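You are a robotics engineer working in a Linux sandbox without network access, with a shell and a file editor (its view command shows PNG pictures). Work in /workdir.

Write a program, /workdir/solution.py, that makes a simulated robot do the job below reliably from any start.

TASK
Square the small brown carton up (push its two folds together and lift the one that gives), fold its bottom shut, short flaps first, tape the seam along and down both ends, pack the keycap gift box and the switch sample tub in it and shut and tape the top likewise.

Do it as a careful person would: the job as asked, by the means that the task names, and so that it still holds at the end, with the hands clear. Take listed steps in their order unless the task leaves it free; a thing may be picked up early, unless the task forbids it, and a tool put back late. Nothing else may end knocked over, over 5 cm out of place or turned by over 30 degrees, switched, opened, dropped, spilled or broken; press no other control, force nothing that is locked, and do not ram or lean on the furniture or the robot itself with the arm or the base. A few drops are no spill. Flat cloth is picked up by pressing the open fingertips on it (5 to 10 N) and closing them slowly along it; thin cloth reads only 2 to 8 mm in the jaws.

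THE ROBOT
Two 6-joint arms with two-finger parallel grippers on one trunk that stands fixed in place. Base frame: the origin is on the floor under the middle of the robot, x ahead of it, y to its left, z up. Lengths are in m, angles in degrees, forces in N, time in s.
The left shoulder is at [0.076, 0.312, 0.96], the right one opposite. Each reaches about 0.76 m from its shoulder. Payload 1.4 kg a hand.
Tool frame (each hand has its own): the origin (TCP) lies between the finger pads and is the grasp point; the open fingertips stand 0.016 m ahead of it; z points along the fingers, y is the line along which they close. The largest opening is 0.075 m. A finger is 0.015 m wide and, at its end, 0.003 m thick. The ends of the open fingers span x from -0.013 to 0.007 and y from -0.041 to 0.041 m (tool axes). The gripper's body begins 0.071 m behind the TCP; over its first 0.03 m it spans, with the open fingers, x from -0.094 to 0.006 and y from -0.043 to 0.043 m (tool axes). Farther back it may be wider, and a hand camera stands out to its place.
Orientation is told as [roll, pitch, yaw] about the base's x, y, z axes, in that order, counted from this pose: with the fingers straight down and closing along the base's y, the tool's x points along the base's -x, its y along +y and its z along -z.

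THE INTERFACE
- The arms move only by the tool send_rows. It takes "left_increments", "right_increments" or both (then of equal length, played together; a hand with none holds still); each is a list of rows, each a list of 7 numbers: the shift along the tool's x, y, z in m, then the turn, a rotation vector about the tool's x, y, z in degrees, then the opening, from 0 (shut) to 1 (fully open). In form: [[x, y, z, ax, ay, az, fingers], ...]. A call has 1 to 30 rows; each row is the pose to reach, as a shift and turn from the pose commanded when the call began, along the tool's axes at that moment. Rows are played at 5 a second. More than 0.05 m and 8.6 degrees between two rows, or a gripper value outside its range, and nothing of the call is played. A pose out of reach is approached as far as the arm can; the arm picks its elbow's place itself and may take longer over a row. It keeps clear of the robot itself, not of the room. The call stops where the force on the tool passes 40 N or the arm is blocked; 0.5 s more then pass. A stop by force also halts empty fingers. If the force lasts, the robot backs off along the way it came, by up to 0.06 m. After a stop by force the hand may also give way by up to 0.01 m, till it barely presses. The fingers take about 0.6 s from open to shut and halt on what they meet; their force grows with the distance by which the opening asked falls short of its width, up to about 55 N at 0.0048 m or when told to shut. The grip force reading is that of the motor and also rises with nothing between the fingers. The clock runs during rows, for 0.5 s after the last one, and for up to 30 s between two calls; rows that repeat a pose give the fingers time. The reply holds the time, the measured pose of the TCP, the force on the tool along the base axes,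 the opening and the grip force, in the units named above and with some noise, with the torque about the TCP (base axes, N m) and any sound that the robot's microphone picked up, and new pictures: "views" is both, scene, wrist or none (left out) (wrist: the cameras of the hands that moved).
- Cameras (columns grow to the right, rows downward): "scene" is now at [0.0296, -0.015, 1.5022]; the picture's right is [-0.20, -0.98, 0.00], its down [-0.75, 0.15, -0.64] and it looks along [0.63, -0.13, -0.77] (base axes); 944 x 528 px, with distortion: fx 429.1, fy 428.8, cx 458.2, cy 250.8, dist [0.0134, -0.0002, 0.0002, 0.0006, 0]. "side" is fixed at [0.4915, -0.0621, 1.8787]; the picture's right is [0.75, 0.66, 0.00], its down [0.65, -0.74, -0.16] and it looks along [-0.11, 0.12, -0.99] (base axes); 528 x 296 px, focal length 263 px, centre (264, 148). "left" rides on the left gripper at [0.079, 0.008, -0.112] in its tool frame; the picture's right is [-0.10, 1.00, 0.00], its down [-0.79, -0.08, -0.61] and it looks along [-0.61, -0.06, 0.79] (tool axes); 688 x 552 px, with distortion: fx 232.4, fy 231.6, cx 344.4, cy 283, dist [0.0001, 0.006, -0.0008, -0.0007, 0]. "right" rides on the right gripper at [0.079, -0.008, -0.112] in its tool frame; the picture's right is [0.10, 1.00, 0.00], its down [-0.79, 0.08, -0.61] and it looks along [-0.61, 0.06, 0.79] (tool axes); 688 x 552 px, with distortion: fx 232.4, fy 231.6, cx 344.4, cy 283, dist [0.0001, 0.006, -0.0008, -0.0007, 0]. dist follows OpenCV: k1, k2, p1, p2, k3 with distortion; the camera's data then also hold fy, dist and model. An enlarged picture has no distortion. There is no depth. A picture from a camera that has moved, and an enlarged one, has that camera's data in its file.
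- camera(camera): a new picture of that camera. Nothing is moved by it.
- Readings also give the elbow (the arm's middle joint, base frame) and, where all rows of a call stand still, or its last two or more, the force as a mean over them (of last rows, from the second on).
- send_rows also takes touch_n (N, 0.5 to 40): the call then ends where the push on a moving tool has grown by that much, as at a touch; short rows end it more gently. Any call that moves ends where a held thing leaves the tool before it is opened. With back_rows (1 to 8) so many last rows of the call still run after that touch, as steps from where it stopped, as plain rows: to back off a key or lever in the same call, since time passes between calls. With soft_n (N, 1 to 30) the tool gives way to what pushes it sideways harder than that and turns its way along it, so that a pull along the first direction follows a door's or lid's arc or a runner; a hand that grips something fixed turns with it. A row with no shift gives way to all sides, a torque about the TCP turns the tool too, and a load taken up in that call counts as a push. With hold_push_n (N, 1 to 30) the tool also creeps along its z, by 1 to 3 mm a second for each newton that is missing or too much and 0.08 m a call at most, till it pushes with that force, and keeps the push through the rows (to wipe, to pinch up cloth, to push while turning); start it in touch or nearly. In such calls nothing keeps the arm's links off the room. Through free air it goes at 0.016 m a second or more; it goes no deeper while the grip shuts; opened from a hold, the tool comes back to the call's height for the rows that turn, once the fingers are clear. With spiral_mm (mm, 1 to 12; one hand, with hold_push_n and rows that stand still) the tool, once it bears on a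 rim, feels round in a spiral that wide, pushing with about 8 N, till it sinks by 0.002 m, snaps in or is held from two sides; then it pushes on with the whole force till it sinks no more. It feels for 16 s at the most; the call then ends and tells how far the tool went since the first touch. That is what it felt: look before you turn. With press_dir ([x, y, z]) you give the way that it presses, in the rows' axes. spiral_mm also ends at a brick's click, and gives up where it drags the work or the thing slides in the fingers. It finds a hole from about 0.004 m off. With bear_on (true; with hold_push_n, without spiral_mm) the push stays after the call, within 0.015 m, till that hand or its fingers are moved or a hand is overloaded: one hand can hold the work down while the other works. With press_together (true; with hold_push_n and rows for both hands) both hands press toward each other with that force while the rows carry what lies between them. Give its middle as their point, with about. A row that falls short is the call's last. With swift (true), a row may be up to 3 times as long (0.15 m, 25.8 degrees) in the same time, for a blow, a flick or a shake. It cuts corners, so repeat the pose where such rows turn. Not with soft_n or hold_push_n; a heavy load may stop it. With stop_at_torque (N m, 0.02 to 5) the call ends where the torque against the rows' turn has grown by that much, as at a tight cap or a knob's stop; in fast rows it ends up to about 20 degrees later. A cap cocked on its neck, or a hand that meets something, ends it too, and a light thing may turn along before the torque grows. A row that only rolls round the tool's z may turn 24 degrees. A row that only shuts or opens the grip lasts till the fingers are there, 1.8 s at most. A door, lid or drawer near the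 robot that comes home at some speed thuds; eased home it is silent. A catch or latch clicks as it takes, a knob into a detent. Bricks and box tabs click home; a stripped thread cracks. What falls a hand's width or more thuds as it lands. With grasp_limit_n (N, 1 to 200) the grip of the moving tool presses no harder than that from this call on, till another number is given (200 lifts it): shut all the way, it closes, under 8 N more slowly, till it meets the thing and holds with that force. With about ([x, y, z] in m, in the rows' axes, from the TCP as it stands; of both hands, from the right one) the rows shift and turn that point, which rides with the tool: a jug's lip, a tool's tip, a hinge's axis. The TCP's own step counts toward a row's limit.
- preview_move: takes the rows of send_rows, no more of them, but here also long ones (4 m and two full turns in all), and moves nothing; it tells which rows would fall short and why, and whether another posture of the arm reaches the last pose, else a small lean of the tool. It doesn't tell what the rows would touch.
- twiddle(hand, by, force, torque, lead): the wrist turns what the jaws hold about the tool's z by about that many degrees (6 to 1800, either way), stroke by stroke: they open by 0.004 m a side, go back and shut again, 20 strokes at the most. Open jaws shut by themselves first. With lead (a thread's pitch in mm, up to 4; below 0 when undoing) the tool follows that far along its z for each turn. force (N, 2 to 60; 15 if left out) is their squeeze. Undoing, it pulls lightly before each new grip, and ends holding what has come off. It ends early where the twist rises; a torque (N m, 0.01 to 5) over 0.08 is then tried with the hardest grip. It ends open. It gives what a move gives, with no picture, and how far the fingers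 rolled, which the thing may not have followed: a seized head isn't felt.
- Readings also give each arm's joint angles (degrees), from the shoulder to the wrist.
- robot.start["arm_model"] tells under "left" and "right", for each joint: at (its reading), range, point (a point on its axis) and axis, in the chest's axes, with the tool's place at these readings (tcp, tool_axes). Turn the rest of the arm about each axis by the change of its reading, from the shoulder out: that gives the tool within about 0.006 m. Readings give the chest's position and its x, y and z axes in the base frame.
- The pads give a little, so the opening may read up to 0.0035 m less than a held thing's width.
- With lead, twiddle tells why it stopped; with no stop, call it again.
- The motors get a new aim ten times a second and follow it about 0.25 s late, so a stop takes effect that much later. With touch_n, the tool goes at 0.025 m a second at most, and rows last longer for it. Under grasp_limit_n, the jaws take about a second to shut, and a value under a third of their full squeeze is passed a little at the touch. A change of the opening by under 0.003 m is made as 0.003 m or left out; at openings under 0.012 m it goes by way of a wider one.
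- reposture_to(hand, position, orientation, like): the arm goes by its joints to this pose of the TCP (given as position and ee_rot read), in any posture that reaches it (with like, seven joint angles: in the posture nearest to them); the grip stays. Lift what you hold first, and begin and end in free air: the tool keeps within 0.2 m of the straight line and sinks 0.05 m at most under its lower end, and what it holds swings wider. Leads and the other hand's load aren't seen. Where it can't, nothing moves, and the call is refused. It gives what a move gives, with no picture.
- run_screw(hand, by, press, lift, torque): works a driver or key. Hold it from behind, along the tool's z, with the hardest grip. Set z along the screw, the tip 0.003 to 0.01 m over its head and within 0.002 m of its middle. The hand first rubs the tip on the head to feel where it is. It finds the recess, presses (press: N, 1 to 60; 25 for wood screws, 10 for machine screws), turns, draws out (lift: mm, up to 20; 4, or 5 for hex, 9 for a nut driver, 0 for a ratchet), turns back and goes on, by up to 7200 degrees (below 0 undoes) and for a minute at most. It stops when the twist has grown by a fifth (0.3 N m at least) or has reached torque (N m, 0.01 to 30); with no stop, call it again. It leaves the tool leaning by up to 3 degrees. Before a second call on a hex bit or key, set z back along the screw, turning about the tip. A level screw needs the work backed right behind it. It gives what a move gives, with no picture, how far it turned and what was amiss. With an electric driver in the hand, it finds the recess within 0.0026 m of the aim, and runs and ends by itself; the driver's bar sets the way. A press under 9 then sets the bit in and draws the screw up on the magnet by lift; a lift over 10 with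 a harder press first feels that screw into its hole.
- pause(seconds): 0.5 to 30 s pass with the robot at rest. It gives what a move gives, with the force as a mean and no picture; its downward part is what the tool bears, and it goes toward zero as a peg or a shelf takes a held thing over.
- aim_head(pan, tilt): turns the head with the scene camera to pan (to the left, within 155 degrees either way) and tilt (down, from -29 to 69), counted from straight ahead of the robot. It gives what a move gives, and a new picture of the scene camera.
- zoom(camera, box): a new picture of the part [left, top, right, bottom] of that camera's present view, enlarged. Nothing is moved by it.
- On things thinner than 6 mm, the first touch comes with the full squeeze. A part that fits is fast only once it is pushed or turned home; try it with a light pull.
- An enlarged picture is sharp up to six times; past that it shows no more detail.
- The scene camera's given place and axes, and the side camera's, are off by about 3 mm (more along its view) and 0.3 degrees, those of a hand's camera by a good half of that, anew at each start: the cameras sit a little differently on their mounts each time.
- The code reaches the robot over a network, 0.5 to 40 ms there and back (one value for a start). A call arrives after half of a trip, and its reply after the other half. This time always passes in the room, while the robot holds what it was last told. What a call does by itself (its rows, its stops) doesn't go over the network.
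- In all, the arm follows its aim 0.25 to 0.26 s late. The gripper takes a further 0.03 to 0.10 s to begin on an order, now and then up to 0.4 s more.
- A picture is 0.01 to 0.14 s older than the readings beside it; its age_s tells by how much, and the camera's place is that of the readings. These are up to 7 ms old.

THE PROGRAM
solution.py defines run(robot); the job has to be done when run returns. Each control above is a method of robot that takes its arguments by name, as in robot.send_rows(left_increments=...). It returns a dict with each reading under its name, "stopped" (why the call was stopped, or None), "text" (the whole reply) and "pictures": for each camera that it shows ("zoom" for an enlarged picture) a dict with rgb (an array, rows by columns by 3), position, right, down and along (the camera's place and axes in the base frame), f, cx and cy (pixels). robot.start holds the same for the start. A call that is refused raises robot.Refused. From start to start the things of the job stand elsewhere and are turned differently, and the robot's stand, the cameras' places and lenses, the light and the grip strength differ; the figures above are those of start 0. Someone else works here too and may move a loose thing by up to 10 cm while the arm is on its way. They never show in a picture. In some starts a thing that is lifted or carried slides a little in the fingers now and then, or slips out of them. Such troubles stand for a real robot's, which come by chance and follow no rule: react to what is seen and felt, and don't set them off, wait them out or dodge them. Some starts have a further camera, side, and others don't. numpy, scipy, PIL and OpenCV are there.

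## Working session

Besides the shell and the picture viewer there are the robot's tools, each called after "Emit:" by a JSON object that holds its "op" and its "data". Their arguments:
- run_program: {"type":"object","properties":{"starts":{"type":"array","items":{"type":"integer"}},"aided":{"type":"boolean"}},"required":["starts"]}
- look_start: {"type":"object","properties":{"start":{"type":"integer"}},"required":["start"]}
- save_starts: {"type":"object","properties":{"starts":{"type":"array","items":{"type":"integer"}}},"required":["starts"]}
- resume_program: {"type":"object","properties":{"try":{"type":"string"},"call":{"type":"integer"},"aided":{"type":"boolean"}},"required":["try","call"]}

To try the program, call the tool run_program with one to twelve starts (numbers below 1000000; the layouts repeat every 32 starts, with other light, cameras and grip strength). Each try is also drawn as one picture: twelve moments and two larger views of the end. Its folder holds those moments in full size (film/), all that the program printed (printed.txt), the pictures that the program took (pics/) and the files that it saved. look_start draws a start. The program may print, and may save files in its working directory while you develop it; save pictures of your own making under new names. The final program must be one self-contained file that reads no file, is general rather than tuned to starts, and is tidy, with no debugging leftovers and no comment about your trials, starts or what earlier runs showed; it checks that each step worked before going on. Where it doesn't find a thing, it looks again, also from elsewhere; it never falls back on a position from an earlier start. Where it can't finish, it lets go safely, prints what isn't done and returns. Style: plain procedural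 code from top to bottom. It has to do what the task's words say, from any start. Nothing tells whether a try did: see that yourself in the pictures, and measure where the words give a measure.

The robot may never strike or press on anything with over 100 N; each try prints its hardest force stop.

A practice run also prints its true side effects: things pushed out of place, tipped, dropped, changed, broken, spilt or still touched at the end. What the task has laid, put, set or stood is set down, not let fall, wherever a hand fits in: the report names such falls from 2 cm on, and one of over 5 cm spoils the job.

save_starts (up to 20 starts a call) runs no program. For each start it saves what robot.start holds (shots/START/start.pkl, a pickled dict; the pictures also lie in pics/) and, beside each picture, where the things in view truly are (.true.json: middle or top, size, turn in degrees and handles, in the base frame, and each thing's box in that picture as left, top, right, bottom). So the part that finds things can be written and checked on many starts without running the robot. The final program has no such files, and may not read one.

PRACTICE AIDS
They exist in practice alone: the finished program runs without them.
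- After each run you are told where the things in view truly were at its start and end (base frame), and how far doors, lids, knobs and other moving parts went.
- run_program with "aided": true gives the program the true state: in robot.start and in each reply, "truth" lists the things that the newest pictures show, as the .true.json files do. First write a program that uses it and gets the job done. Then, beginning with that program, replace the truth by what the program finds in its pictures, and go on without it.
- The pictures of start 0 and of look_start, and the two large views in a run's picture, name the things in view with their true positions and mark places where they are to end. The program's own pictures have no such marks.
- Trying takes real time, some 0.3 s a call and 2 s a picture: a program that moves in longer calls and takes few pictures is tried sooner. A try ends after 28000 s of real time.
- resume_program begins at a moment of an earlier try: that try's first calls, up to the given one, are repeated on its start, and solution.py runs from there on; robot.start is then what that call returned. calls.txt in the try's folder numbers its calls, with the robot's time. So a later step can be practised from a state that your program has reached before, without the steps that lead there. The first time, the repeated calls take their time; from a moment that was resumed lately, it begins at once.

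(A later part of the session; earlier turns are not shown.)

```bash
cd /workdir; cat src/b_vision.py
```

```text
# ---------------------------------------------------------------- models of the things

FLAPS = ('far', 'left', 'near', 'right')
ROLLER, ROLL = vec(0.142, -0.050, 0), vec(0.036, 0.009, 0)      # in the gun's axes, from its middle

# Tints, log(red / green) and log(green / blue), counted from the table's, and their spread.
TINTS = {'card': (0.015, 0.05, 0.1), 'green': (-0.26, -0.03, 0.09),
         'white': (-0.16, -0.2, 0.07), 'teal': (-0.95, -0.2, 0.3)}


def carton_frame(carton):
    """Middle and axes of the carton: x across it, y along it, z toward the flaps being worked on."""
    if carton.lying:
        return at(carton, TABLE + BOARD + 0.075 * sin(carton.shear)), rz(carton.yaw) @ ry(-90)
    return at(carton, TABLE + (0.053 if carton.sealed else 0.1265)), rz(carton.yaw)


def hinge(carton, flap):
    """The middle of a flap's crease and the way toward the carton's inside."""
    middle, M = carton_frame(carton)
    across, s = vec(sin(carton.shear), -cos(carton.shear), 0), 1 if flap in ('far', 'left') else -1
    if flap in ('far', 'near'):
        return middle + M @ (s * HALF_WIDTH * across + HEIGHT / 2 * UP), -s * M[:, 0]
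    return middle + M @ vec(0, s * HALF_LENGTH, HEIGHT / 2 - 0.004), -s * M @ np.cross(UP, across)


def carton_faces(carton):
    """Inner and outer faces of the four walls and the eight flaps."""
    middle, M = carton_frame(carton)
    a, b = 0.075 * vec(sin(carton.shear), -cos(carton.shear), 0), vec(0, 0.11, 0)
    panels = []
    for flap, centre, along in zip(FLAPS, (a, b, -a, -b), (b, -a, -b, a)):
        out = unit(vec(along[1], -along[0], 0))
        centre, crease = centre + BOARD / 2 * out, HEIGHT / 2 - 0.004 * (flap in ('left', 'right'))
        panels.append((centre - crease * UP, along, 2 * crease * UP, out))
        for up, angle in ((UP, getattr(carton, flap)), (-UP, 90 * carton.sealed)):
            c, s = cos(angle), sin(angle)
            panels.append((centre + crease * up, along - 0.0025 * unit(along), 0.076 * (c * up - s * out), c * out + s * up))
    foot, along, rise, out = np.array(panels).transpose(1, 0, 2)
    quads = np.stack([foot - along, foot + along, foot + along + rise, foot - along + rise], axis=1)
    return middle + np.concatenate([quads + s * BOARD / 2 * out[:, None] for s in (1, -1)]) @ M.T


def disc(middle, radius):
    return [middle + radius * heading(a) for a in np.arange(0, 360, 22.5)]


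def model(name, thing):
    """The thing's faces (an array of flat polygons) and the tint that they should show."""
    if name == 'carton':
        return carton_faces(thing), 'card'
    corners = np.array([[-1, -1, 0], [1, -1, 0], [1, 1, 0], [-1, 1, 0]])
    if name == 'gift box':
        foot = corners * SIZE[name] / 2
        top = foot + SIZE[name][2] * UP
        faces, tint = [top] + [[foot[i - 1], foot[i], top[i], top[i - 1]] for i in range(4)], 'green'
    elif name == 'tub':
        faces, tint = [disc(SIZE[name][2] * UP, SIZE[name][0] / 2)], 'white'
    else:
        grip = vec(-0.0895, -0.0155, 0.046) + corners * vec(0.0635, 0.01, 0)
        handle = np.vstack([np.linspace(grip[i - 1], grip[i], 4, endpoint=False) for i in range(4)])
        faces, tint = [handle, disc(ROLL + 0.055 * UP, 0.0375), disc(ROLLER + 0.057 * UP, 0.012)], 'teal'
    return at(thing, TABLE) + np.array(faces) @ rz(thing.yaw).T, tint


# ---------------------------------------------------------------- seeing

def project(picture, points):
    d = points - picture['position']
    depth = np.maximum(d @ picture['along'], 0.01)
    x, y = np.clip(d @ picture['right'] / depth, -4, 4), np.clip(d @ picture['down'] / depth, -4, 4)
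    if picture.get('dist') is not None:
        k1, k2, p1, p2, k3 = picture['dist']
        r2 = x * x + y * y
        gain = 1 + r2 * (k1 + r2 * (k2 + r2 * k3))
        x, y = x * gain + 2 * p1 * x * y + p2 * (r2 + 2 * x * x), y * gain + p1 * (r2 + 2 * y * y) + 2 * p2 * x * y
    return np.stack([picture['cx'] + picture['f'] * x, picture['cy'] + picture.get('fy', picture['f']) * y], axis=-1)


def colours(picture, blur):
    """Brightness and the two tints, as logarithms."""
    red, green, blue = cv2.split(np.log(cv2.GaussianBlur(picture['rgb'].astype(np.float32), (0, 0), blur) + 4))
    return np.dstack([green, red - green, green - blue])


def lookup(image, uv):
    """Row and column of the pixels at uv; what is outside falls on the border."""
    return np.clip(uv[..., 1] + 0.5, 0, image.shape[0] - 1).astype(int), np.clip(uv[..., 0] + 0.5, 0, image.shape[1] - 1).astype(int)


def ground(xs, ys):
    return np.stack(np.meshgrid(xs, ys, [TABLE], indexing='ij'), axis=-1)[:, :, 0]


def studied(picture):
    """Adds to a picture the distance to the next edge of each of 12 directions, and its tints."""
    image = colours(picture, 1.0) * np.float32([1, 2, 2])
    gx, gy = (cv2.Sobel(image, cv2.CV_32F, *d, scale=1 / 8) for d in ((1, 0), (0, 1)))
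    c2, s2 = (gx * gx - gy * gy).sum(axis=2), 2 * (gx * gy).sum(axis=2)
    strength, normal = np.hypot(c2, s2)**0.5, np.arctan2(s2, c2) / 2
    low = max(0.006, 2 * np.median(strength))
    edges = cv2.Canny(*(np.int16(4000 * strength * f(normal)) for f in (np.cos, np.sin)), 4000 * low, 8000 * low, L2gradient=True)
    way = np.degrees(normal) + 90
    distance = [cv2.distanceTransform(np.uint8((edges == 0) | (abs(wrap(way - 15 * k, 180)) > 16)), cv2.DIST_L2, 3) for k in range(12)]
    tint = colours(picture, 2.0)[..., 1:]
    table = lookup(tint, project(picture, ground(S.edge + np.arange(0.02, FREE_DEPTH, 0.01), np.arange(-0.5, 0.4, 0.01))))
    wood = tint[table][(tint[table] > 0.06).all(axis=2) & (picture['shown'][table] > 0)]
    check(len(wood) > 10, 'the table is not to be seen')
    return {**picture, 'distance': np.dstack(distance), 'tint': tint - np.median(wood, axis=0)}


def likeness(picture, tint):
    """From -1 to 1: how well each pixel matches a tint."""
    if tint not in picture:
        d = picture['tint'] - np.float32(TINTS[tint][:2])
        picture[tint] = 2 * np.exp(-(d * d).sum(axis=2) / TINTS[tint][2]**2 / 2) - 1
    return picture[tint]


def samples(picture, faces):
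    """Visible points of the faces' edges (with direction and length) and insides (with area), in pixels."""
    eye, middle = picture['position'], faces.mean(axis=1)
    k = (np.arange(32 // faces.shape[1]) + 0.5)[:, None] / (32 // faces.shape[1])
    rim = faces[:, :, None] + k * (np.roll(faces, -1, axis=1) - faces)[:, :, None]
    points = np.stack([middle[:, None, None] + part * (rim - middle[:, None, None]) for part in (1, 0.5, 0.87)])
    corner = project(picture, faces)
    side = np.roll(corner, -1, axis=1) - corner
    spoke = corner - corner.mean(axis=1, keepdims=True)
    area = abs(spoke[..., 0] * side[..., 1] - spoke[..., 1] * side[..., 0]) / 4
    way = np.round(np.degrees(np.arctan2(side[..., 1], side[..., 0])) / 15).astype(int) % 12
    rays = (points - eye).reshape(-1, 3)
    normal = np.cross(faces[:, 0] - middle, faces[:, 1] - middle)
    behind = abs(rays @ normal.T) > 1.001 * abs(((middle - eye) * normal).sum(axis=1))
    turn = (rays @ np.cross(faces - eye, np.roll(faces, -1, axis=1) - eye).transpose(1, 2, 0)) > 0
    seen = ~(behind & (turn.all(axis=0) | ~turn.any(axis=0))).any(axis=1).reshape(points.shape[:-1])
    length, way, area = (np.repeat(v[..., None], len(k), axis=2) for v in (np.linalg.norm(side, axis=2) / len(k), way, area / len(k)))
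    return ((points[0][seen[0]], way[seen[0]], length[seen[0]]),
            (points[1:][seen[1:]], np.stack([area, area])[seen[1:]]))


def agreement(picture, name, thing, reach, shifts=np.zeros((1, 3))):
    """For each shift of the thing: a score, the share that is in view, and how well its edges and its tint fit."""
    faces, tint = model(name, thing)
    (rim, way, length), (inside, area) = samples(picture, faces)
    rim, inside = (lookup(picture['rgb'], project(picture, points + shifts[:, None])) for points in (rim, inside))
    on_rim, on_face = picture['shown'][rim] * length, picture['shown'][inside] * area
    edges = (on_rim / (1 + (picture['distance'][(*rim, way)] / reach)**2)).sum(axis=1)
    colour = (on_face * likeness(picture, tint)[inside]).sum(axis=1)
    on_rim, on_face = on_rim.sum(axis=1) + 1, on_face.sum(axis=1) + 1
    score = edges - 0.3 * on_rim + 1.5 * colour / np.sqrt(area.sum())
    return score, on_rim / length.sum(), edges / on_rim, (1 + colour / on_face) / 2


def refined(picture, name, thing, free, reaches):
    """Climbs to the best values of the thing's free measures."""
    pixel = np.linalg.norm(at(thing, TABLE) - picture['position']) / picture['f']
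    lever = {'x': 1, 'y': 1, 'yaw': np.radians(SIZE.get(name, (0.25,))[0] / 2)}
    for reach in reaches:
        best = agreement(picture, name, thing, reach)[0][0]
        for _ in range(6):
            before = best
            for key in free:
                step = 0.4 * reach * pixel / lever.get(key, np.radians(FLAP))
                for s in (step, -step):
                    trial = changed(thing, **{key: getattr(thing, key) + s})
                    score = agreement(picture, name, trial, reach)[0][0]
                    if score > best:
                        thing, best = trial, score
                        break
            if best == before:
                break
    score, in_view, edges, colour = (v[0] for v in agreement(picture, name, thing, 2))
    return changed(thing, score=score, in_view=in_view, edges=edges, colour=colour)


def fit(picture, name, guess, window, turn, spans={}):
    """The thing's best pose within a window (x, y) and a turn of the guess; spans has its other measures' ranges."""
    pixel = np.linalg.norm(at(guess, TABLE) - picture['position']) / picture['f']
    pitch = 0.01 if name == 'carton' else 0.006
    shifts = ground(*(np.arange(-(w // pitch), w // pitch + 1) * pitch for w in window)).reshape(-1, 3) * vec(1, 1, 0)
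    trials = []
    shapes = [guess] + [changed(guess, shear=shear) for shear in np.arange(*spans.get('shear', (0, 0)), 8)]
    for shape, by in itertools.product(shapes, np.linspace(-turn, turn, 1 + 2 * int(turn / (8 if name == 'gift box' else 4)))):
        scores = agreement(picture, name, changed(shape, yaw=guess.yaw + by), 0.7 * pitch / pixel, shifts)[0]
        x, y, _ = at(guess, 0) + shifts[scores.argmax()]
        trials.append(changed(shape, x=x, y=y, yaw=guess.yaw + by, score=scores.max()))
    pose = ('x', 'y') + ('yaw',) * (turn > 0) + ('shear',) * ('shear' in spans)
    trials = [refined(picture, name, trial, pose, (5, 3)) for trial in sorted(trials, key=lambda t: -t.score)[:4]]
    thing = max(trials, key=lambda t: t.score)
    for reach in (4, 2):
        for key, (low, high) in spans.items():
            trials = [changed(thing, **{key: value}) for value in np.arange(low, high, reach)]
            thing = max(trials + [thing], key=lambda t: agreement(picture, name, t, reach)[0][0])
        thing = refined(picture, name, thing, dict.fromkeys(pose + tuple(spans)), (reach, reach / 2))
    return thing


def plain_to_see(name, thing):
    edges, colour = (0.38, 0.7) if name == 'carton' else (0.6, 0.5)
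    return thing.in_view > 0.4 and thing.edges > edges and thing.colour > colour


def table_edge(picture):
    """How far ahead the table begins: the farthest long step from its dark side up to its top."""
    xs = np.arange(0.2, 0.5, 0.001)
    light = colours(picture, 1.0)[lookup(picture['rgb'], project(picture, ground(xs, np.arange(-0.5, 0.5, 0.01))))][..., 0]
    steps = np.flatnonzero(np.percentile(light[6:] - light[:-6], 55, axis=1) > 0.25)
    check(len(steps), "the table's edge is not to be seen")
    return xs[steps[-1]]


def scene_picture(point, half):
    """An enlarged picture of the scene camera that reaches so far to either side of the point."""
    height, width = S.head['rgb'].shape[:2]
    dx = min(width / 2, half * S.head['f'] / np.linalg.norm(point - S.head['position']))
    span = vec(dx, dx * height / width)
    middle = np.clip(project(S.head, point), span, vec(width, height) - span)
    picture = call('zoom', camera='scene', box=np.r_[middle - span, middle + span].tolist())['pictures']['zoom']
    shown = np.pad(np.ones(np.array(picture['rgb'].shape[:2]) - 6, np.uint8), 3)
    for hand in HANDS:
        arm = balls(hand, (*tool(hand), S.opening[hand]))
        spots = project(picture, arm[:, :3]).astype(np.int32)
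        radii = (arm[:, 3] + 0.006) * picture['f'] / np.linalg.norm(arm[:, :3] - picture['position'], axis=1)
        cv2.fillConvexPoly(shown, cv2.convexHull(spots[:24]), 0)
        for spot, radius in zip(spots.tolist(), radii):
            cv2.circle(shown, spot, int(radius), 0, -1)
    return {**picture, 'shown': shown}


def wrist_picture(hand):
    """A picture of the hand's camera; what the hand itself covers does not count as shown."""
    picture = call('camera', camera=hand)['pictures'][hand]
    v, u = np.indices(np.array(picture['rgb'].shape[:2]) - 6)
    shown = (v < 235) | (abs(u - 344) > np.interp(v, [235, 350, 440, 470], [100, 215, 200, 140]))
    return {**picture, 'shown': np.pad(np.uint8(shown), 3), 'reading': reading(hand)}


def corrected(hand, picture, slack=np.zeros(6)):
    """A wrist camera's picture with the camera where it truly was."""
    (p0, R0), error = picture['reading'], S.error[hand]
    p, R = pose_at(hand, drawn_angles(hand, p0, R0))
    p, R = p + slack[:3] + R @ error[9:12], turn_by(slack[3:] + np.r_[error[12:], 0]) @ R
    turned = {key: R @ R0.T @ picture[key] for key in ('right', 'down', 'along')}
    return {**picture, **turned, 'position': p + R @ R0.T @ (picture['position'] - p0), 'tool': p}


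def sighting(name, hand=None, turn=16, **spans):
    """The thing as the scene camera or a hand's camera shows it near where it is believed to be, else None."""
    guess = S.things[name]
    picture = corrected(hand, wrist_picture(hand)) if hand else scene_picture(at(guess, TABLE + 0.05), 0.42)
    thing = fit(studied(picture), name, guess, (0.115, 0.115), {'tub': 0, 'gift box': 88}.get(name, turn), spans)
    return thing if plain_to_see(name, thing) else None


def find(name, **spans):
    """Looks for a thing with the scene camera; failing that, again with the arms away, then with a hand's camera."""
    thing = sighting(name, **spans)
    if thing is None or thing.in_view < 0.6:
        park(*HANDS)
        thing = sighting(name, turn=48, **spans)
    if thing is None:
        hand = HANDS[int(S.things[name].y < 0)]
        way = bearing(at(S.things[name], 0) - shoulder(hand))
        travel(hand, (shoulder(hand) + 0.27 * heading(way) + 0.05 * UP, rpy(0, -8, way), S.opening[hand]))
        thing = sighting(name, hand, turn=48, **spans)
    check(thing, f'the {name} is not to be seen')
    S.things[name] = thing
    return thing


def apart(a, b):
    return np.hypot(a.x - b.x, a.y - b.y)


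def check_unmoved(name):
    thing = sighting(name)
    if thing and apart(thing, S.things[name]) > 0.012:
        S.things[name] = thing
        raise Trouble(f'the {name} has been moved')


# ---------------------------------------------------------------- calibrating the arms

def from_above(picture, points):
    """The picture laid onto a grid of points, and where it has something to show."""
    uv, rays = project(picture, points), points - picture['position']
    shown = (picture['shown'][lookup(picture['rgb'], uv)] > 0) & (-rays[..., 2] > 0.3 * np.linalg.norm(rays, axis=2))
    return cv2.remap(picture['colours'], np.float32(uv), None, cv2.INTER_LINEAR) * np.float32([1, 3, 2]), shown


def detail(image, shown):
    """The image's detail of a few pixels' size, with its contrast evened out."""
    weight = np.float32(shown)[..., None]

    def blur(a, size):
        a, w = (cv2.GaussianBlur(b, (0, 0), size).reshape(b.shape) for b in (a * weight, weight))
        return a / (w + 1e-4)

    band = blur(image, 1.6) - blur(image, 5)
    return band / np.sqrt(blur((band * band).sum(axis=2, keepdims=True), 7) + 0.0004)


def mismatch(view, points, seen, shown):
    """Normal equations for the shift and turn that lay a wrist picture on the scene camera's, and how well they match."""
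    image, both = from_above(view, points)
    both &= shown
    a, b = detail(seen, both), detail(image, both)
    use = cv2.erode(np.uint8(both), np.ones((5, 5), np.uint8)) > 0
    use[1::2] = False
    slope = np.stack(np.gradient(a + b, axis=(0, 1)), axis=3)[use] / (2 * (points[1, 0, 0] - points[0, 0, 0]))
    rays = (points[use] - view['position'])[:, None]
    moved = np.eye(6)[:, :3] + np.cross(np.radians(np.eye(6)[:, 3:]), (points[use] - view['tool'])[:, None])
    weight = 0.6 / (1 + cv2.GaussianBlur(((a - b)**2).sum(axis=2), (0, 0), 4)[use, None] / 0.3)
    J = (weight[..., None] * slope @ (moved - rays * moved[..., 2:] / rays[..., 2:])[..., :2].transpose(0, 2, 1)).reshape(-1, 6)
    a, b = a[use], b[use]
    return J.T @ J, J.T @ (weight * (b - a)).ravel(), (a * b).sum() / np.sqrt((a * a).sum() * (b * b).sum() + 1e-9)


def solve_error(hand, views, scene):
    """Finds the arm's error: joint offsets, shift, the camera's shift on its mount and a common tilt of the views.

    Each view has some slack of its own besides. Gives how well the pictures then match."""
    carton = S.things['carton']
    prior = 1 / np.repeat([0.7, 2.5, 4, 0.012, 0.002, 0.4], [3, 2, 1, 3, 3, 2])**2
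    firmness, slack = np.diag(1 / np.repeat([0.001, 0.25], 3)**2), np.zeros((len(views), 6))
    links = [np.c_[jacobian(hand, drawn_angles(hand, *view['reading'])), np.eye(6)[:, :3],
                   np.eye(6)[:, :3] @ view['reading'][1], np.eye(6)[:, 3:5]] for view in views]
    views, scene = [{**view, 'colours': colours(view, 0.6)} for view in views], {**scene, 'colours': colours(scene, 1.2)}
    for pitch in (0.012, 0.008, 0.005, 0.003, 0.002, 0.0013):
        points = ground(np.arange(S.edge - 0.04, S.edge + FREE_DEPTH, pitch), carton.y + np.arange(-0.3, 0.36, pitch))
        x, y, _ = ((points - at(carton, 0)) @ rz(carton.yaw)).transpose(2, 0, 1)
        on_carton = (abs(x) < 0.127) & (abs(y) < 0.186)
        points[..., 2] += on_carton * np.interp(y, [0.035, 0.185], [0.0125, 0.007])
        seen, shown = from_above(scene, points)
        shown &= on_carton | (points[..., 0] > S.edge + 0.004)
        for _ in range(8):
            H, g, match = map(np.array, zip(*(mismatch(corrected(hand, view, own), points, seen, shown)
                                              for view, own in zip(views, slack))))
            give, pull, T = np.linalg.inv(H + firmness), g - slack @ firmness, np.array(links)
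            step = np.linalg.solve(np.einsum('vij,vik->jk', T, (H - H @ give @ H) @ T) + np.diag(prior),
                                   np.einsum('vij,vi->j', T, g - (H @ give @ pull[..., None])[..., 0]) - prior * S.error[hand])
            slack += (give @ (pull[..., None] - H @ T @ step[:, None]))[..., 0]
            S.error[hand] = S.error[hand] + step
            if abs(step[:6]).max() < 25 * pitch:
                break
    return np.median(match)


def viewpoints(hand, count=8):
    """Poses, as unlike as may be, from which the hand's camera sees most of the flat carton."""
    carton, chance, poses = S.things['carton'], np.random.default_rng(0), []
    marks = at(carton, TABLE) + ground([-0.125, 0, 0.125], np.linspace(-0.185, 0.185, 5))[..., :2] @ rz(carton.yaw)[:, :2].T
    obstacles, other_arm = blocks(), balls(other(hand), aim_of(other(hand)))
    for _ in range(4000):
        p = chance.uniform((0.25, -0.3, 0.82), (0.5, 0.15, 1.0))
        R = rpy(chance.uniform(-45, 45), chance.uniform(-45, 10), bearing(p - shoulder(hand))) @ rz(chance.uniform(-100, 100))
        x, y, z = ((marks.reshape(-1, 3) - p) @ R - vec(0.079, 0, -0.112)).dot(ry(-37.6)).T
        if len(poses) < 50 and ((abs(y) < 1.4 * z) & (x < 1.1 * z) & (x > -0.2 * z - 0.5 * abs(y))).sum() > 8 and margin(hand, (p, R)) > 8:
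            arm = balls(hand, (p, R, 1))
            if min(gap_between(arm, other_arm), *(gap_to_block(arm, *block) for block in obstacles)) > 0.06:
                poses.append((p, R, 1))
    check(len(poses) > count, f'the {hand} hand has no view of the carton')
    q = np.array([angles(hand, pose) for pose in poses])
    unlike, chosen = np.linalg.norm((q[:, None] - q) * vec(2, 1.5, 1.5, 1, 1, 0.6), axis=2), [0]
    while len(chosen) < count:
        chosen.append(unlike[chosen].min(axis=0).argmax())
    return [poses[i] for i in sorted(chosen, key=lambda i: q[i, 5])]
```

```bash
cd /workdir; cat src/c_steps.py
```

```text
# ---------------------------------------------------------------- looking round

ITEMS = ('gift box', 'tub')


def survey():
    """Finds the table's edge and the four things, and learns from the flat carton how far off each arm is."""
    park(*HANDS)
    S.head = call('aim_head', pan=-10, tilt=58)['pictures']['scene']
    before = scene_picture(vec(0.42, -0.17, TABLE), 0.62)
    S.edge = table_edge(before)
    flat = dict(shear=2, lying=True, sealed=False, far=0, left=0, near=0, right=0)
    searches = {'carton': (SimpleNamespace(x=0.45, y=-0.17, yaw=0, **flat), (0.17, 0.25), 36),
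                'gift box': (SimpleNamespace(x=0.48, y=0.12, yaw=0), (0.25, 0.28), 88),
                'tub': (SimpleNamespace(x=0.48, y=0.12, yaw=0), (0.25, 0.28), 0),
                'gun': (SimpleNamespace(x=0.53, y=-0.5, yaw=5), (0.18, 0.2), 32)}
    picture = studied(before)
    S.things = {name: fit(picture, name, *search) for name, search in searches.items()}
    for name, thing in S.things.items():
        if not plain_to_see(name, thing):
            find(name)
    views = {hand: [] for hand in HANDS}
    for hand in HANDS:
        for pose in viewpoints(hand):
            travel(hand, pose)
            views[hand].append(wrist_picture(hand))
        park(hand)
    carton = S.things['carton']
    check(apart(carton, find('carton')) < 0.005, 'the carton has been moved')
    for hand in HANDS:
        S.error[hand] = np.zeros(14)
        check(solve_error(hand, views[hand], before) > 0.35, f"the {hand} camera's pictures do not match the scene camera's")


def work_place():
    """Where the carton stands while its short flaps are folded and while it is packed."""
    return dict(x=np.clip(0.41, S.edge + 0.08, S.edge + 0.175), y=-0.02, yaw=10)


def taping_place():
    room = 0.18 if S.things['carton'].sealed else 0.16
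    return dict(x=np.clip(0.44, S.edge + 0.095, S.edge + room), y=-0.11, yaw=54)


def clearance(hand, pose, but=()):
    arm = balls(hand, pose)
    return min(gap_to_block(arm, *block) for block in blocks(but))


def shut_on(hand, what, force, least, most):
    set_jaws(hand, 0, grasp_limit_n=force)
    check(least < jaws(hand) < most, f'the {hand} hand has no hold of {what}')


def take_along(hand, name, points):
    """Notes that the hand now carries a thing, given by balls round it."""
    p, R, _ = aim_of(hand)
    S.held[hand], S.load[hand] = name, [(*(R.T @ (ball[:3] - p)), ball[3]) for ball in points]


def release(hand, opening):
    set_jaws(hand, opening)
    S.held[hand], S.load[hand] = None, []


def corners_of(name):
    middle, yaw, half = block_of(name)
    return [np.r_[middle + rz(yaw) @ (half * (2 * np.array(signs) - 1)), 0] for signs in np.ndindex(2, 2, 2)]


# ---------------------------------------------------------------- the gift box and the tub

def item_grip(name, thing, turn, lean=0, tilt=0):
    R = rz(thing.yaw + turn) @ ry(lean) @ rx(tilt) @ FINGERS_DOWN
    return at(thing, TABLE + SIZE[name][2] - 0.012 + 0.035 * abs(sin(tilt))), R, 1


def best_grip(name, thing, leans, tilts):
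    """The most upright grip from above that the left hand can reach: its worth, turn, lean and tilt."""
    options = [(turn, lean, tilt) for turn in range(0, 360, 15 if name == 'tub' else 180) for lean in leans for tilt in tilts]
    worth = []
    for option in options:
        grip = item_grip(name, thing, *option)
        poses = grip, shifted(grip, 0.06 * UP)
        spare = margin('left', *poses)
        room = min(clearance('left', pose, but=[name]) for pose in poses) if spare > 3 else 0
        worth.append(min(spare, 12) - 0.2 * abs(option[1]) - 0.6 * abs(option[2]) - 100 * (room < 0.004))
    return max(worth), *options[np.argmax(worth)]


def pick_up(name, leans, tilts):
    """Takes an item with the left hand, after a last look from just above it; gives the lean of the grip."""
    for _ in range(4):
        thing = S.things[name]
        worth, *style = best_grip(name, thing, leans, tilts)
        check(worth > -50, f'the {name} is out of reach')
        travel('left', shifted(item_grip(name, thing, *style), 0.06 * UP))
        seen = sighting(name, 'left') or find(name)
        S.things[name] = changed(seen, yaw=thing.yaw + wrap(seen.yaw - thing.yaw, 180))
        if apart(seen, thing) < 0.01 and abs(S.things[name].yaw - thing.yaw) < 6:
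            break
    else:
        raise Trouble(f'the {name} does not stay in its place')
    grip = item_grip(name, S.things[name], *style)
    move({'left': [shifted(grip, 0.04 * UP), grip]}, step=0.015)
    shut_on('left', f'the {name}', 10, 0.045, 0.058)
    take_along('left', name, corners_of(name))
    move({'left': [shifted(grip, 0.055 * UP, opening=0)]}, step=0.015)
    check(jaws('left') > 0.045, f'the {name} has slipped out')
    return style[1]


def handy(name):
    thing = S.things[name]
    return thing.y > work_place()['y'] + 0.22 and best_grip(name, thing, (0,), (0,))[0] > 8


def make_room():
    """Sets the gift box and the tub aside, where they are out of the way and easy to take."""
    for name in sorted(ITEMS, key=lambda name: -S.things[name].y):
        if handy(name):
            continue
        find(name)
        lean = pick_up(name, range(-55, 11, 5), (0,) if name == 'tub' else range(-24, 25, 6))
        neighbour = block_of(ITEMS[name == ITEMS[0]])
        spots = [SimpleNamespace(x=x, y=y, yaw=0) for x in np.arange(S.edge + SIZE[name][0] / 2 + 0.015, min(0.58, S.edge + 0.25), 0.01) for y in (0.265, 0.24)]

        def worth(spot):
            body = np.array([(spot.x + k * (SIZE[name][0] - 0.05) / 2, spot.y, TABLE + 0.02, 0.027) for k in (-1, 0, 1)])
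            return 10 * min(gap_to_block(body, *neighbour), 0.035) - abs(spot.x - max(0.37, S.edge + 0.07) - 0.12 * (name == 'tub')) + spot.y

        spot = max(spots, key=worth)
        place = shifted(item_grip(name, spot, *best_grip(name, spot, (lean,), (0,))[1:]), opening=0)
        travel('left', shifted(place, 0.055 * UP), but=[name])
        move({'left': [shifted(place, 0.012 * UP)]}, step=0.015)
        move({'left': [place]}, step=0.005)
        S.things[name] = spot
        release('left', 1)
        move({'left': [shifted(place, 0.06 * UP, opening=1)]})
        S.things[name] = sighting(name, 'left') or find(name)
        check(apart(S.things[name], spot) < 0.03, f'the {name} is not where it was set down')
    stand_by('left')


# ---------------------------------------------------------------- squaring the carton up

def slide_to(carton, goal):
    """Two fingertips on top of the flat or shut carton slide it over the table; it trails them a little."""
    top, spread = (TABLE + 0.012, vec(0, 0.12, 0)) if carton.lying else (hinge(carton, 'far')[0][2] + 0.002, vec(0.04, 0.08, 0))
    over = 1.05 if carton.lying else 1.2

    def on_top(hand, k, up=0, force=0):
        Y = rz(carton.yaw + k * (goal.yaw - carton.yaw))
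        tip = (1 - k) * at(carton, top + up) + k * at(goal, top + up) + SIDE[hand] * Y @ spread
        out = heading(bearing(tip - shoulder(hand)))
        R = leaned(hand, tip, axes(0.3 * (out - SIDE[hand] * Y[:, 1]) - UP, -out), 14)
        return fingertips(hand, tip - 0.005 * R[:, 0], R, -force * UP)

    for hand in HANDS:
        travel(hand, on_top(hand, 0, 0.03))
    check_unmoved('carton')
    move({hand: [on_top(hand, 0, 0, 4)] for hand in HANDS}, step=0.006)
    move({hand: [on_top(hand, k, 0, 4) for k in np.linspace(0, over, 12)] for hand in HANDS}, step=0.008, turn=3)
    move({hand: [on_top(hand, over, 0.04)] for hand in HANDS}, step=0.01)
    S.things['carton'] = goal
    stand_by(*HANDS)


def fold_line(carton):
    """Of a lying carton: the middle of its left lower crease, and the way along its lower wall."""
    right = -heading(carton.yaw + 90)
    return at(carton, TABLE) - (0.11 + 0.075 * cos(carton.shear)) * right, right


def rising_fold(crease, right, shear):
    """Where the right fold is when the walls have opened so far."""
    return crease + (0.22 + 0.15 * cos(shear)) * right + (BOARD + 0.15 * sin(shear)) * UP


def anchor(crease, yaw, shear, push=0, press=0):
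    """The shut left fingertips on the table, as a stop for the left fold."""
    right = -heading(yaw + 90)
    R = leaned('left', crease, rpy(-np.interp(shear, [70, 105], [33, 52]), 0, yaw))
    return fingertips('left', crease - 0.006 * right, R, push * right - press * UP)


def crack_open(carton, push):
    """The left fingers stand against the left fold; the right ones push the right fold toward it and lift it."""
    crease, right = fold_line(carton)
    start = crease + 0.39 * right

    def stop(force):
        return anchor(crease, carton.yaw, 0, 0.9 * force, 8 + 0.4 * force)

    def pusher(tip, force=0 * UP):
        return fingertips('right', tip, leaned('right', tip, rpy(16, 0, carton.yaw)), force)

    def lifter(shear, force, back=0):
        return pusher(rising_fold(crease, right, shear) + felt + (back - 0.004) * right, -force * right)

    travel('left', anchor(crease + 0.05 * UP, carton.yaw, 0))
    travel('right', pusher(start + 0.05 * UP))
    check_unmoved('carton')
    move({'left': [anchor(crease + 0.015 * UP, carton.yaw, 0)], 'right': [pusher(start + 0.015 * UP)]})
    move({'left': [anchor(crease, carton.yaw, 0, 0, 6)], 'right': [pusher(start, -1.5 * UP)]}, step=0.005)
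    felt = (tip_of('right')[2] - TABLE) * UP
    move({'left': [stop(0), stop(5), stop(6), stop(push), stop(push), stop(8), stop(8)],
          'right': [lifter(0.8, 0, 0.024), lifter(0.8, 3), lifter(5.4, 6), lifter(5.4, push), lifter(13, push), lifter(24, 8), lifter(30, 8)]},
         step=0.005)
    S.things['carton'] = sighting('carton', turn=4, shear=(2, 45)) or carton
    check(S.things['carton'].shear > 10, 'the fold did not give')
    move({'right': [lifter(shear, np.interp(shear, [30, 55], [8, 4])) for shear in range(33, 58, 3)]
          + [lifter(shear, 2, np.interp(shear, [10, 30], [0.03, 0])) for shear in range(52, 7, -4)]})
    move({'left': [anchor(crease + 0.04 * UP - 0.008 * right, carton.yaw, 0)], 'right': [shifted(aim_of('right'), 0.06 * UP + 0.02 * right)]})
    S.things['carton'] = changed(S.things['carton'], shear=16)


def fork(crease, yaw, shear, up=None, back=0, press=None):
    """The open right jaws astride the right fold."""
    right = -heading(yaw + 90)
    up = np.interp(shear, [17, 40, 60, 95, 112], [0.002, 0.006, 0.006, 0.001, 0]) if up is None else up
    press = np.interp(shear, [95, 110, 130], [0, 4, 3]) if press is None else press
    push = np.interp(shear, [15, 45, 70, 110, 130], [7, 6, 2, 1.5, 0]) * (back == 0)
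    wall = max(shear, 75)
    lower = rising_fold(crease, right, shear) + BOARD * UP + (0.003 * sin(wall) + back) * right
    lower -= (0.075 * sin(15) - up) * (UP + right * cos(wall) / sin(wall))
    tip = lower - 0.0375 * (cos(15) * right - sin(15) * UP)
    R = leaned('right', tip, rz(yaw) @ rx(15) @ ry(-np.interp(shear, [15, 80], [3, 20])) @ FINGERS_DOWN)
    return fingertips('right', tip, R, -push * right - press * UP, 1)


def open_out(carton, hold):
    """Raises the right fold and bends the walls past square, so that they spring back to it."""
    crease, right = fold_line(carton)
    shears, pushed = np.arange(carton.shear, 110, 2.4), crease - 0.003 * right
    ready = fork(crease, carton.yaw, carton.shear, back=0.015)
    travel('left', anchor(crease + 0.04 * UP - 0.008 * right, carton.yaw, carton.shear))
    travel('right', shifted(ready, 0.05 * UP))
    move({'left': [anchor(crease + 0.01 * UP, carton.yaw, carton.shear), anchor(crease, carton.yaw, carton.shear, 0, 6)],
          'right': [shifted(ready, 0.01 * UP), ready]}, step=0.008)
    ways = {'left': [anchor(crease, carton.yaw, shear, np.interp(shear, [15, 45, 70], [6, 5, 2]), np.interp(shear, [45, 80], [10, 4]))
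                     for shear in shears],
            'right': [fork(pushed, carton.yaw, shear) for shear in shears]}
    move({hand: ways[hand][:1] for hand in HANDS}, step=0.004)
    send(ways)
    move({'left': [anchor(crease - 0.035 * right + 0.025 * UP, carton.yaw, 110), anchor(crease - 0.15 * right + 0.11 * UP, carton.yaw, 70)]})
    send({'right': [fork(pushed, carton.yaw, shear) for shear in range(112, 141, 2)]})
    call('pause', seconds=hold)
    send({'right': [fork(pushed, carton.yaw, shear, np.interp(shear, [90, 115], [0.008, 0])) for shear in range(138, 70, -3)]})
    move({'right': [shifted(aim_of('right'), 0.05 * UP + 0.02 * right)]})
    x, y, _ = crease + 0.11 * right
    S.things['carton'] = changed(carton, x=x, y=y, shear=88)


def square_up():
    carton = find('carton', shear=(2, 100))
    if carton.shear < 10:
        place = changed(carton, x=max(0.43, S.edge + 0.09), y=max(-0.16, S.things['gun'].y + 0.31), yaw=0)
        if abs(carton.x - place.x) > 0.04 or not place.y - 0.03 < carton.y < -0.04 or abs(carton.yaw) > 10:
            slide_to(carton, place)
            carton = find('carton')
        crack_open(carton, 17 + 3 * S.tries)
        carton = find('carton', shear=(2, 60))
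        check(carton.shear > 10, 'the carton fell flat again')
    if carton.shear < 87:
        open_out(carton, 3 + 8 * S.tries)
    stand_by(*HANDS)
    check(abs(find('carton', shear=(2, 110)).shear - 91) < 4, 'the carton is not square')


# ---------------------------------------------------------------- moving the carton by a long flap

def on_flap(crease, M, slant, way=1, opening=0):
    """The jaws on a long flap; M has the flap's normal as x and the way from its crease to its edge as z."""
    z = -M @ vec(0, sin(slant), cos(slant))
    return crease + 0.04 * M[:, 2], axes(z, way * np.cross(M[:, 0], z)), opening


def stand_up():
    """Takes the lying carton by its upper flap and stands it with that end up."""
    carton = find('carton', far=(-20, 20))
    start = hinge(carton, 'far')[0]
    goals = [changed(carton, **place, lying=False, far=0, near=0) for place in (work_place(), taping_place())]

    def plan(hand, goal, way, slant, bend):
        end = hinge(goal, 'far')[0]
        grip = on_flap(start + 0.001 * UP, rz(carton.yaw) @ ry(bend - 90), slant, way, 0.8)
        swing = []
        for k in np.linspace(0, 1, 9):
            M = rz(carton.yaw + k * (goal.yaw - carton.yaw)) @ ry((1 - k) * (bend - 90))
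            lowest = min((M @ vec(x, 0, z))[2] for x in (0, -0.15) for z in (TABLE - end[2], FLAP))
            x, y, _ = start + k * (end - start)
            swing.append(on_flap(vec(x - 0.03 * sin(180 * k), y, TABLE + 0.025 - lowest), M, slant, way))
        down, bent, free = (on_flap(end - 0.003 * UP, rz(goal.yaw) @ ry(angle), slant, way) for angle in (0, 18, 3))
        return [shifted(grip, 0.018 * UP, 0.08), shifted(grip, -0.01 * UP, 0.06), grip, *swing, down, bent,
                shifted(free, 0.002 * UP, opening=0.8), shifted(free, back=0.075, opening=0.8)]

    def worth(hand, goal, way, slant, bend):
        poses = plan(hand, goal, way, slant, bend)
        spare = min(12, margin(hand, *poses))
        room = min(clearance(hand, pose, but=S.things) for pose in poses[:4]) if spare > 0 else 0
        return spare + 1000 * min(room, 0.02) - 0.05 * (abs(slant) + bend) - 6 * goals.index(goal)

    hand, goal, *style = max(itertools.product(HANDS, goals, (-1, 1), (-40, -30, 0, 20, 30, 40), (10, 18, 26, 34, 42)), key=lambda o: worth(*o))
    poses = plan(hand, goal, *style)
    stand_by(other(hand))
    travel(hand, poses[0])
    check_unmoved('carton')
    move({hand: poses[1:3]}, step=0.02)
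    shut_on(hand, 'the flap', 20, 0.001, 0.008)
    take_along(hand, 'carton', corners_of('carton'))
    move({hand: poses[3:-4]}, step=0.02)
    S.things['carton'] = goal
    move({hand: poses[-4:-2]}, step=0.008, turn=4)
    release(hand, 0.5)
    move({hand: poses[-2:]})
    stand_by(hand)


def drag_to(place):
    """Takes the standing carton by a long flap and brings it to another place."""
    carton = find('carton', far=(-20, 20), near=(-20, 20))
    if apart(carton, SimpleNamespace(**place)) < 0.02 and abs(carton.yaw - place['yaw']) < 6:
        return
    stages = [changed(carton, **{key: getattr(carton, key) + k * (place[key] - getattr(carton, key)) for key in place})
              for k in np.linspace(0, 1, 5)]
    lift = (0.002 if carton.sealed else 0.012) * UP

    def plan(flap, slant):
        grips = [on_flap(hinge(stage, flap)[0] - 0.001 * UP, rz(stage.yaw), slant) for stage in stages]
        return [shifted(grips[0], back=0.075, opening=0.8), shifted(grips[0], opening=0.8), *(shifted(grip, lift) for grip in grips),
                grips[-1], shifted(grips[-1], back=0.09, opening=0.8)]

    options = [(flap, slant) for flap in ('far', 'near') for slant in (25, 30, 35, 40, 45)]
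    poses = plan(*max(options, key=lambda o: min(10, margin('left', *plan(*o))) - 0.1 * o[1]))
    stand_by('right')
    travel('left', poses[0])
    check_unmoved('carton')
    move({'left': poses[1:2]}, step=0.02)
    shut_on('left', 'the flap', 25, 0.001, 0.008)
    take_along('left', 'carton', corners_of('carton'))
    move({'left': poses[2:-1]}, step=0.012, turn=4)
    S.things['carton'] = stages[-1]
    release('left', 0.8)
    move({'left': poses[-1:]}, step=0.025)
    stand_by('left')
    carton = find('carton', far=(-20, 20), near=(-20, 20))
    check(apart(carton, stages[-1]) < 0.025 and abs(carton.yaw - place['yaw']) < 8, 'the carton did not come along')


def turn_for_taping():
    drag_to(taping_place())


# ---------------------------------------------------------------- folding the flaps

def on_fold(hand, carton, style, angle, radius, out=0, force=0):
    """Shut fingertips on the outside of a flap that stands at this angle."""
    flap, offset, leans, sides, turn = style
    crease, inward = hinge(carton, flap)
    along, normal = np.cross(UP, inward), sin(angle) * UP - cos(angle) * inward
    lean, side = (np.tan(np.radians(np.interp(angle, [0, 90, 150], values))) for values in (leans, sides))
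    tip = crease + offset * along + radius * (sin(angle) * inward + cos(angle) * UP) + out * normal
    R = leaned(hand, tip, axes(lean * inward + side * along - UP, rz(turn) @ -inward), 14)
    tip += (0.002 + 0.01 * abs(R[:, 0] @ normal) + 0.002 * abs(R[:, 1] @ normal)) * normal + 0.003 * R[:, 0]
    return fingertips(hand, tip, R, -force * normal)


def fold_pair(carton, styles, top, hold, radius, force):
    """Both hands fold two facing flaps at once, so that the pushes cancel, and let them spring back."""
    def way(hand, angles, outs=(0, 0), forces=(0, 0, 0)):
        return [on_fold(hand, carton, styles[hand], angle, np.interp(angle, [30, 90], [0.055, radius]),
                        np.interp(angle, [rest, top], outs), np.interp(angle, [0, 10, top], forces)) for angle in angles]

    rest, first = max(30, top - 90), min(getattr(carton, style[0]) for style in styles.values())
    for hand in HANDS:
        travel(hand, on_fold(hand, carton, styles[hand], first, 0.1 if first < 30 else 0.055, 0.035))
    check_unmoved('carton')
    move({hand: [on_fold(hand, carton, styles[hand], first, 0.06, 0.025)] for hand in HANDS}, step=0.02)
    move({hand: way(hand, np.arange(top, first - 16, -6)[::-1], forces=(0, 1.5, force)) for hand in HANDS})
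    if hold:
        call('pause', seconds=hold)
    move({hand: way(hand, np.linspace(top, rest, 10), outs=(0.015, 0)) + [on_fold(hand, carton, styles[hand], rest, 0.065, 0.045)]
          for hand in HANDS})


def fold_short_flaps():
    """Folds the short flaps so far past flat that they stay down."""
    drag_to(work_place())
    carton = find('carton', left=(-20, 110), right=(-20, 110))
    fold_pair(carton, {hand: (hand, 0, (34, 32, 17), (0, 0, 0), 0) for hand in HANDS}, 152 + 3 * S.tries, 10, 0.05, 4)
    S.things['carton'] = changed(carton, left=92, right=92)
    stand_by(*HANDS)
    carton = find('carton', left=(-20, 110), right=(-20, 110))
    check(min(carton.left, carton.right) > 84, 'a short flap stands up again')


def astride_seam(carton, opening, up=0, force=0):
    """The open left fingertips, one on each long flap."""
    R = rpy(0, -35, carton.yaw - 90)
    tip = at(carton, hinge(carton, 'far')[0][2] + 0.004 + up) + 0.07 * heading(carton.yaw + 90)
    return fingertips('left', tip - 0.007 * R[:, 0], R, -force * UP, opening)


def beside_seam(carton, up=0, force=0):
    """The shut left fingertips on the far long flap, leaning out of the tape gun's way."""
    Y = rz(carton.yaw)
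    z = unit(Y @ vec(-1.6, -1, -1))
    R = axes(z, np.cross(Y[:, 0], z))
    return fingertips('left', at(carton, hinge(carton, 'far')[0][2] + 0.002 + up) + Y @ vec(0.058, 0.07, 0), R, -force * UP)


def fold_long_flaps():
    """Folds the long flaps in and holds them shut with the left hand."""
    carton = find('carton', far=(-20, 95), near=(-20, 95))
    if min(carton.far, carton.near) < 30:
        styles = {'left': ('far', -0.015, (15, 12, 0), (40, 30, 0), 90), 'right': ('near', -0.015, (18, 14, 0), (0, 0, 0), -90)}
        fold_pair(carton, styles, 90, 0, 0.044, 5)
        S.things['carton'] = changed(carton, far=42, near=42)
        stand_by(*HANDS)
        carton = find('carton', far=(-20, 95), near=(-20, 95))
        check(min(carton.far, carton.near) > 28, 'a long flap did not fold')
    travel('left', astride_seam(carton, 1, 0.065))
    move({'left': [astride_seam(carton, 1, 0, 9), astride_seam(carton, 0.5, 0, 9)]}, step=0.006)
    move({'left': [astride_seam(carton, 0.5, -0.004, 16)]}, step=0.005)
    S.things['carton'] = changed(carton, far=90, near=90)
    check(tip_of('left')[2] < hinge(carton, 'far')[0][2] + 0.014, 'the long flaps do not shut')
```

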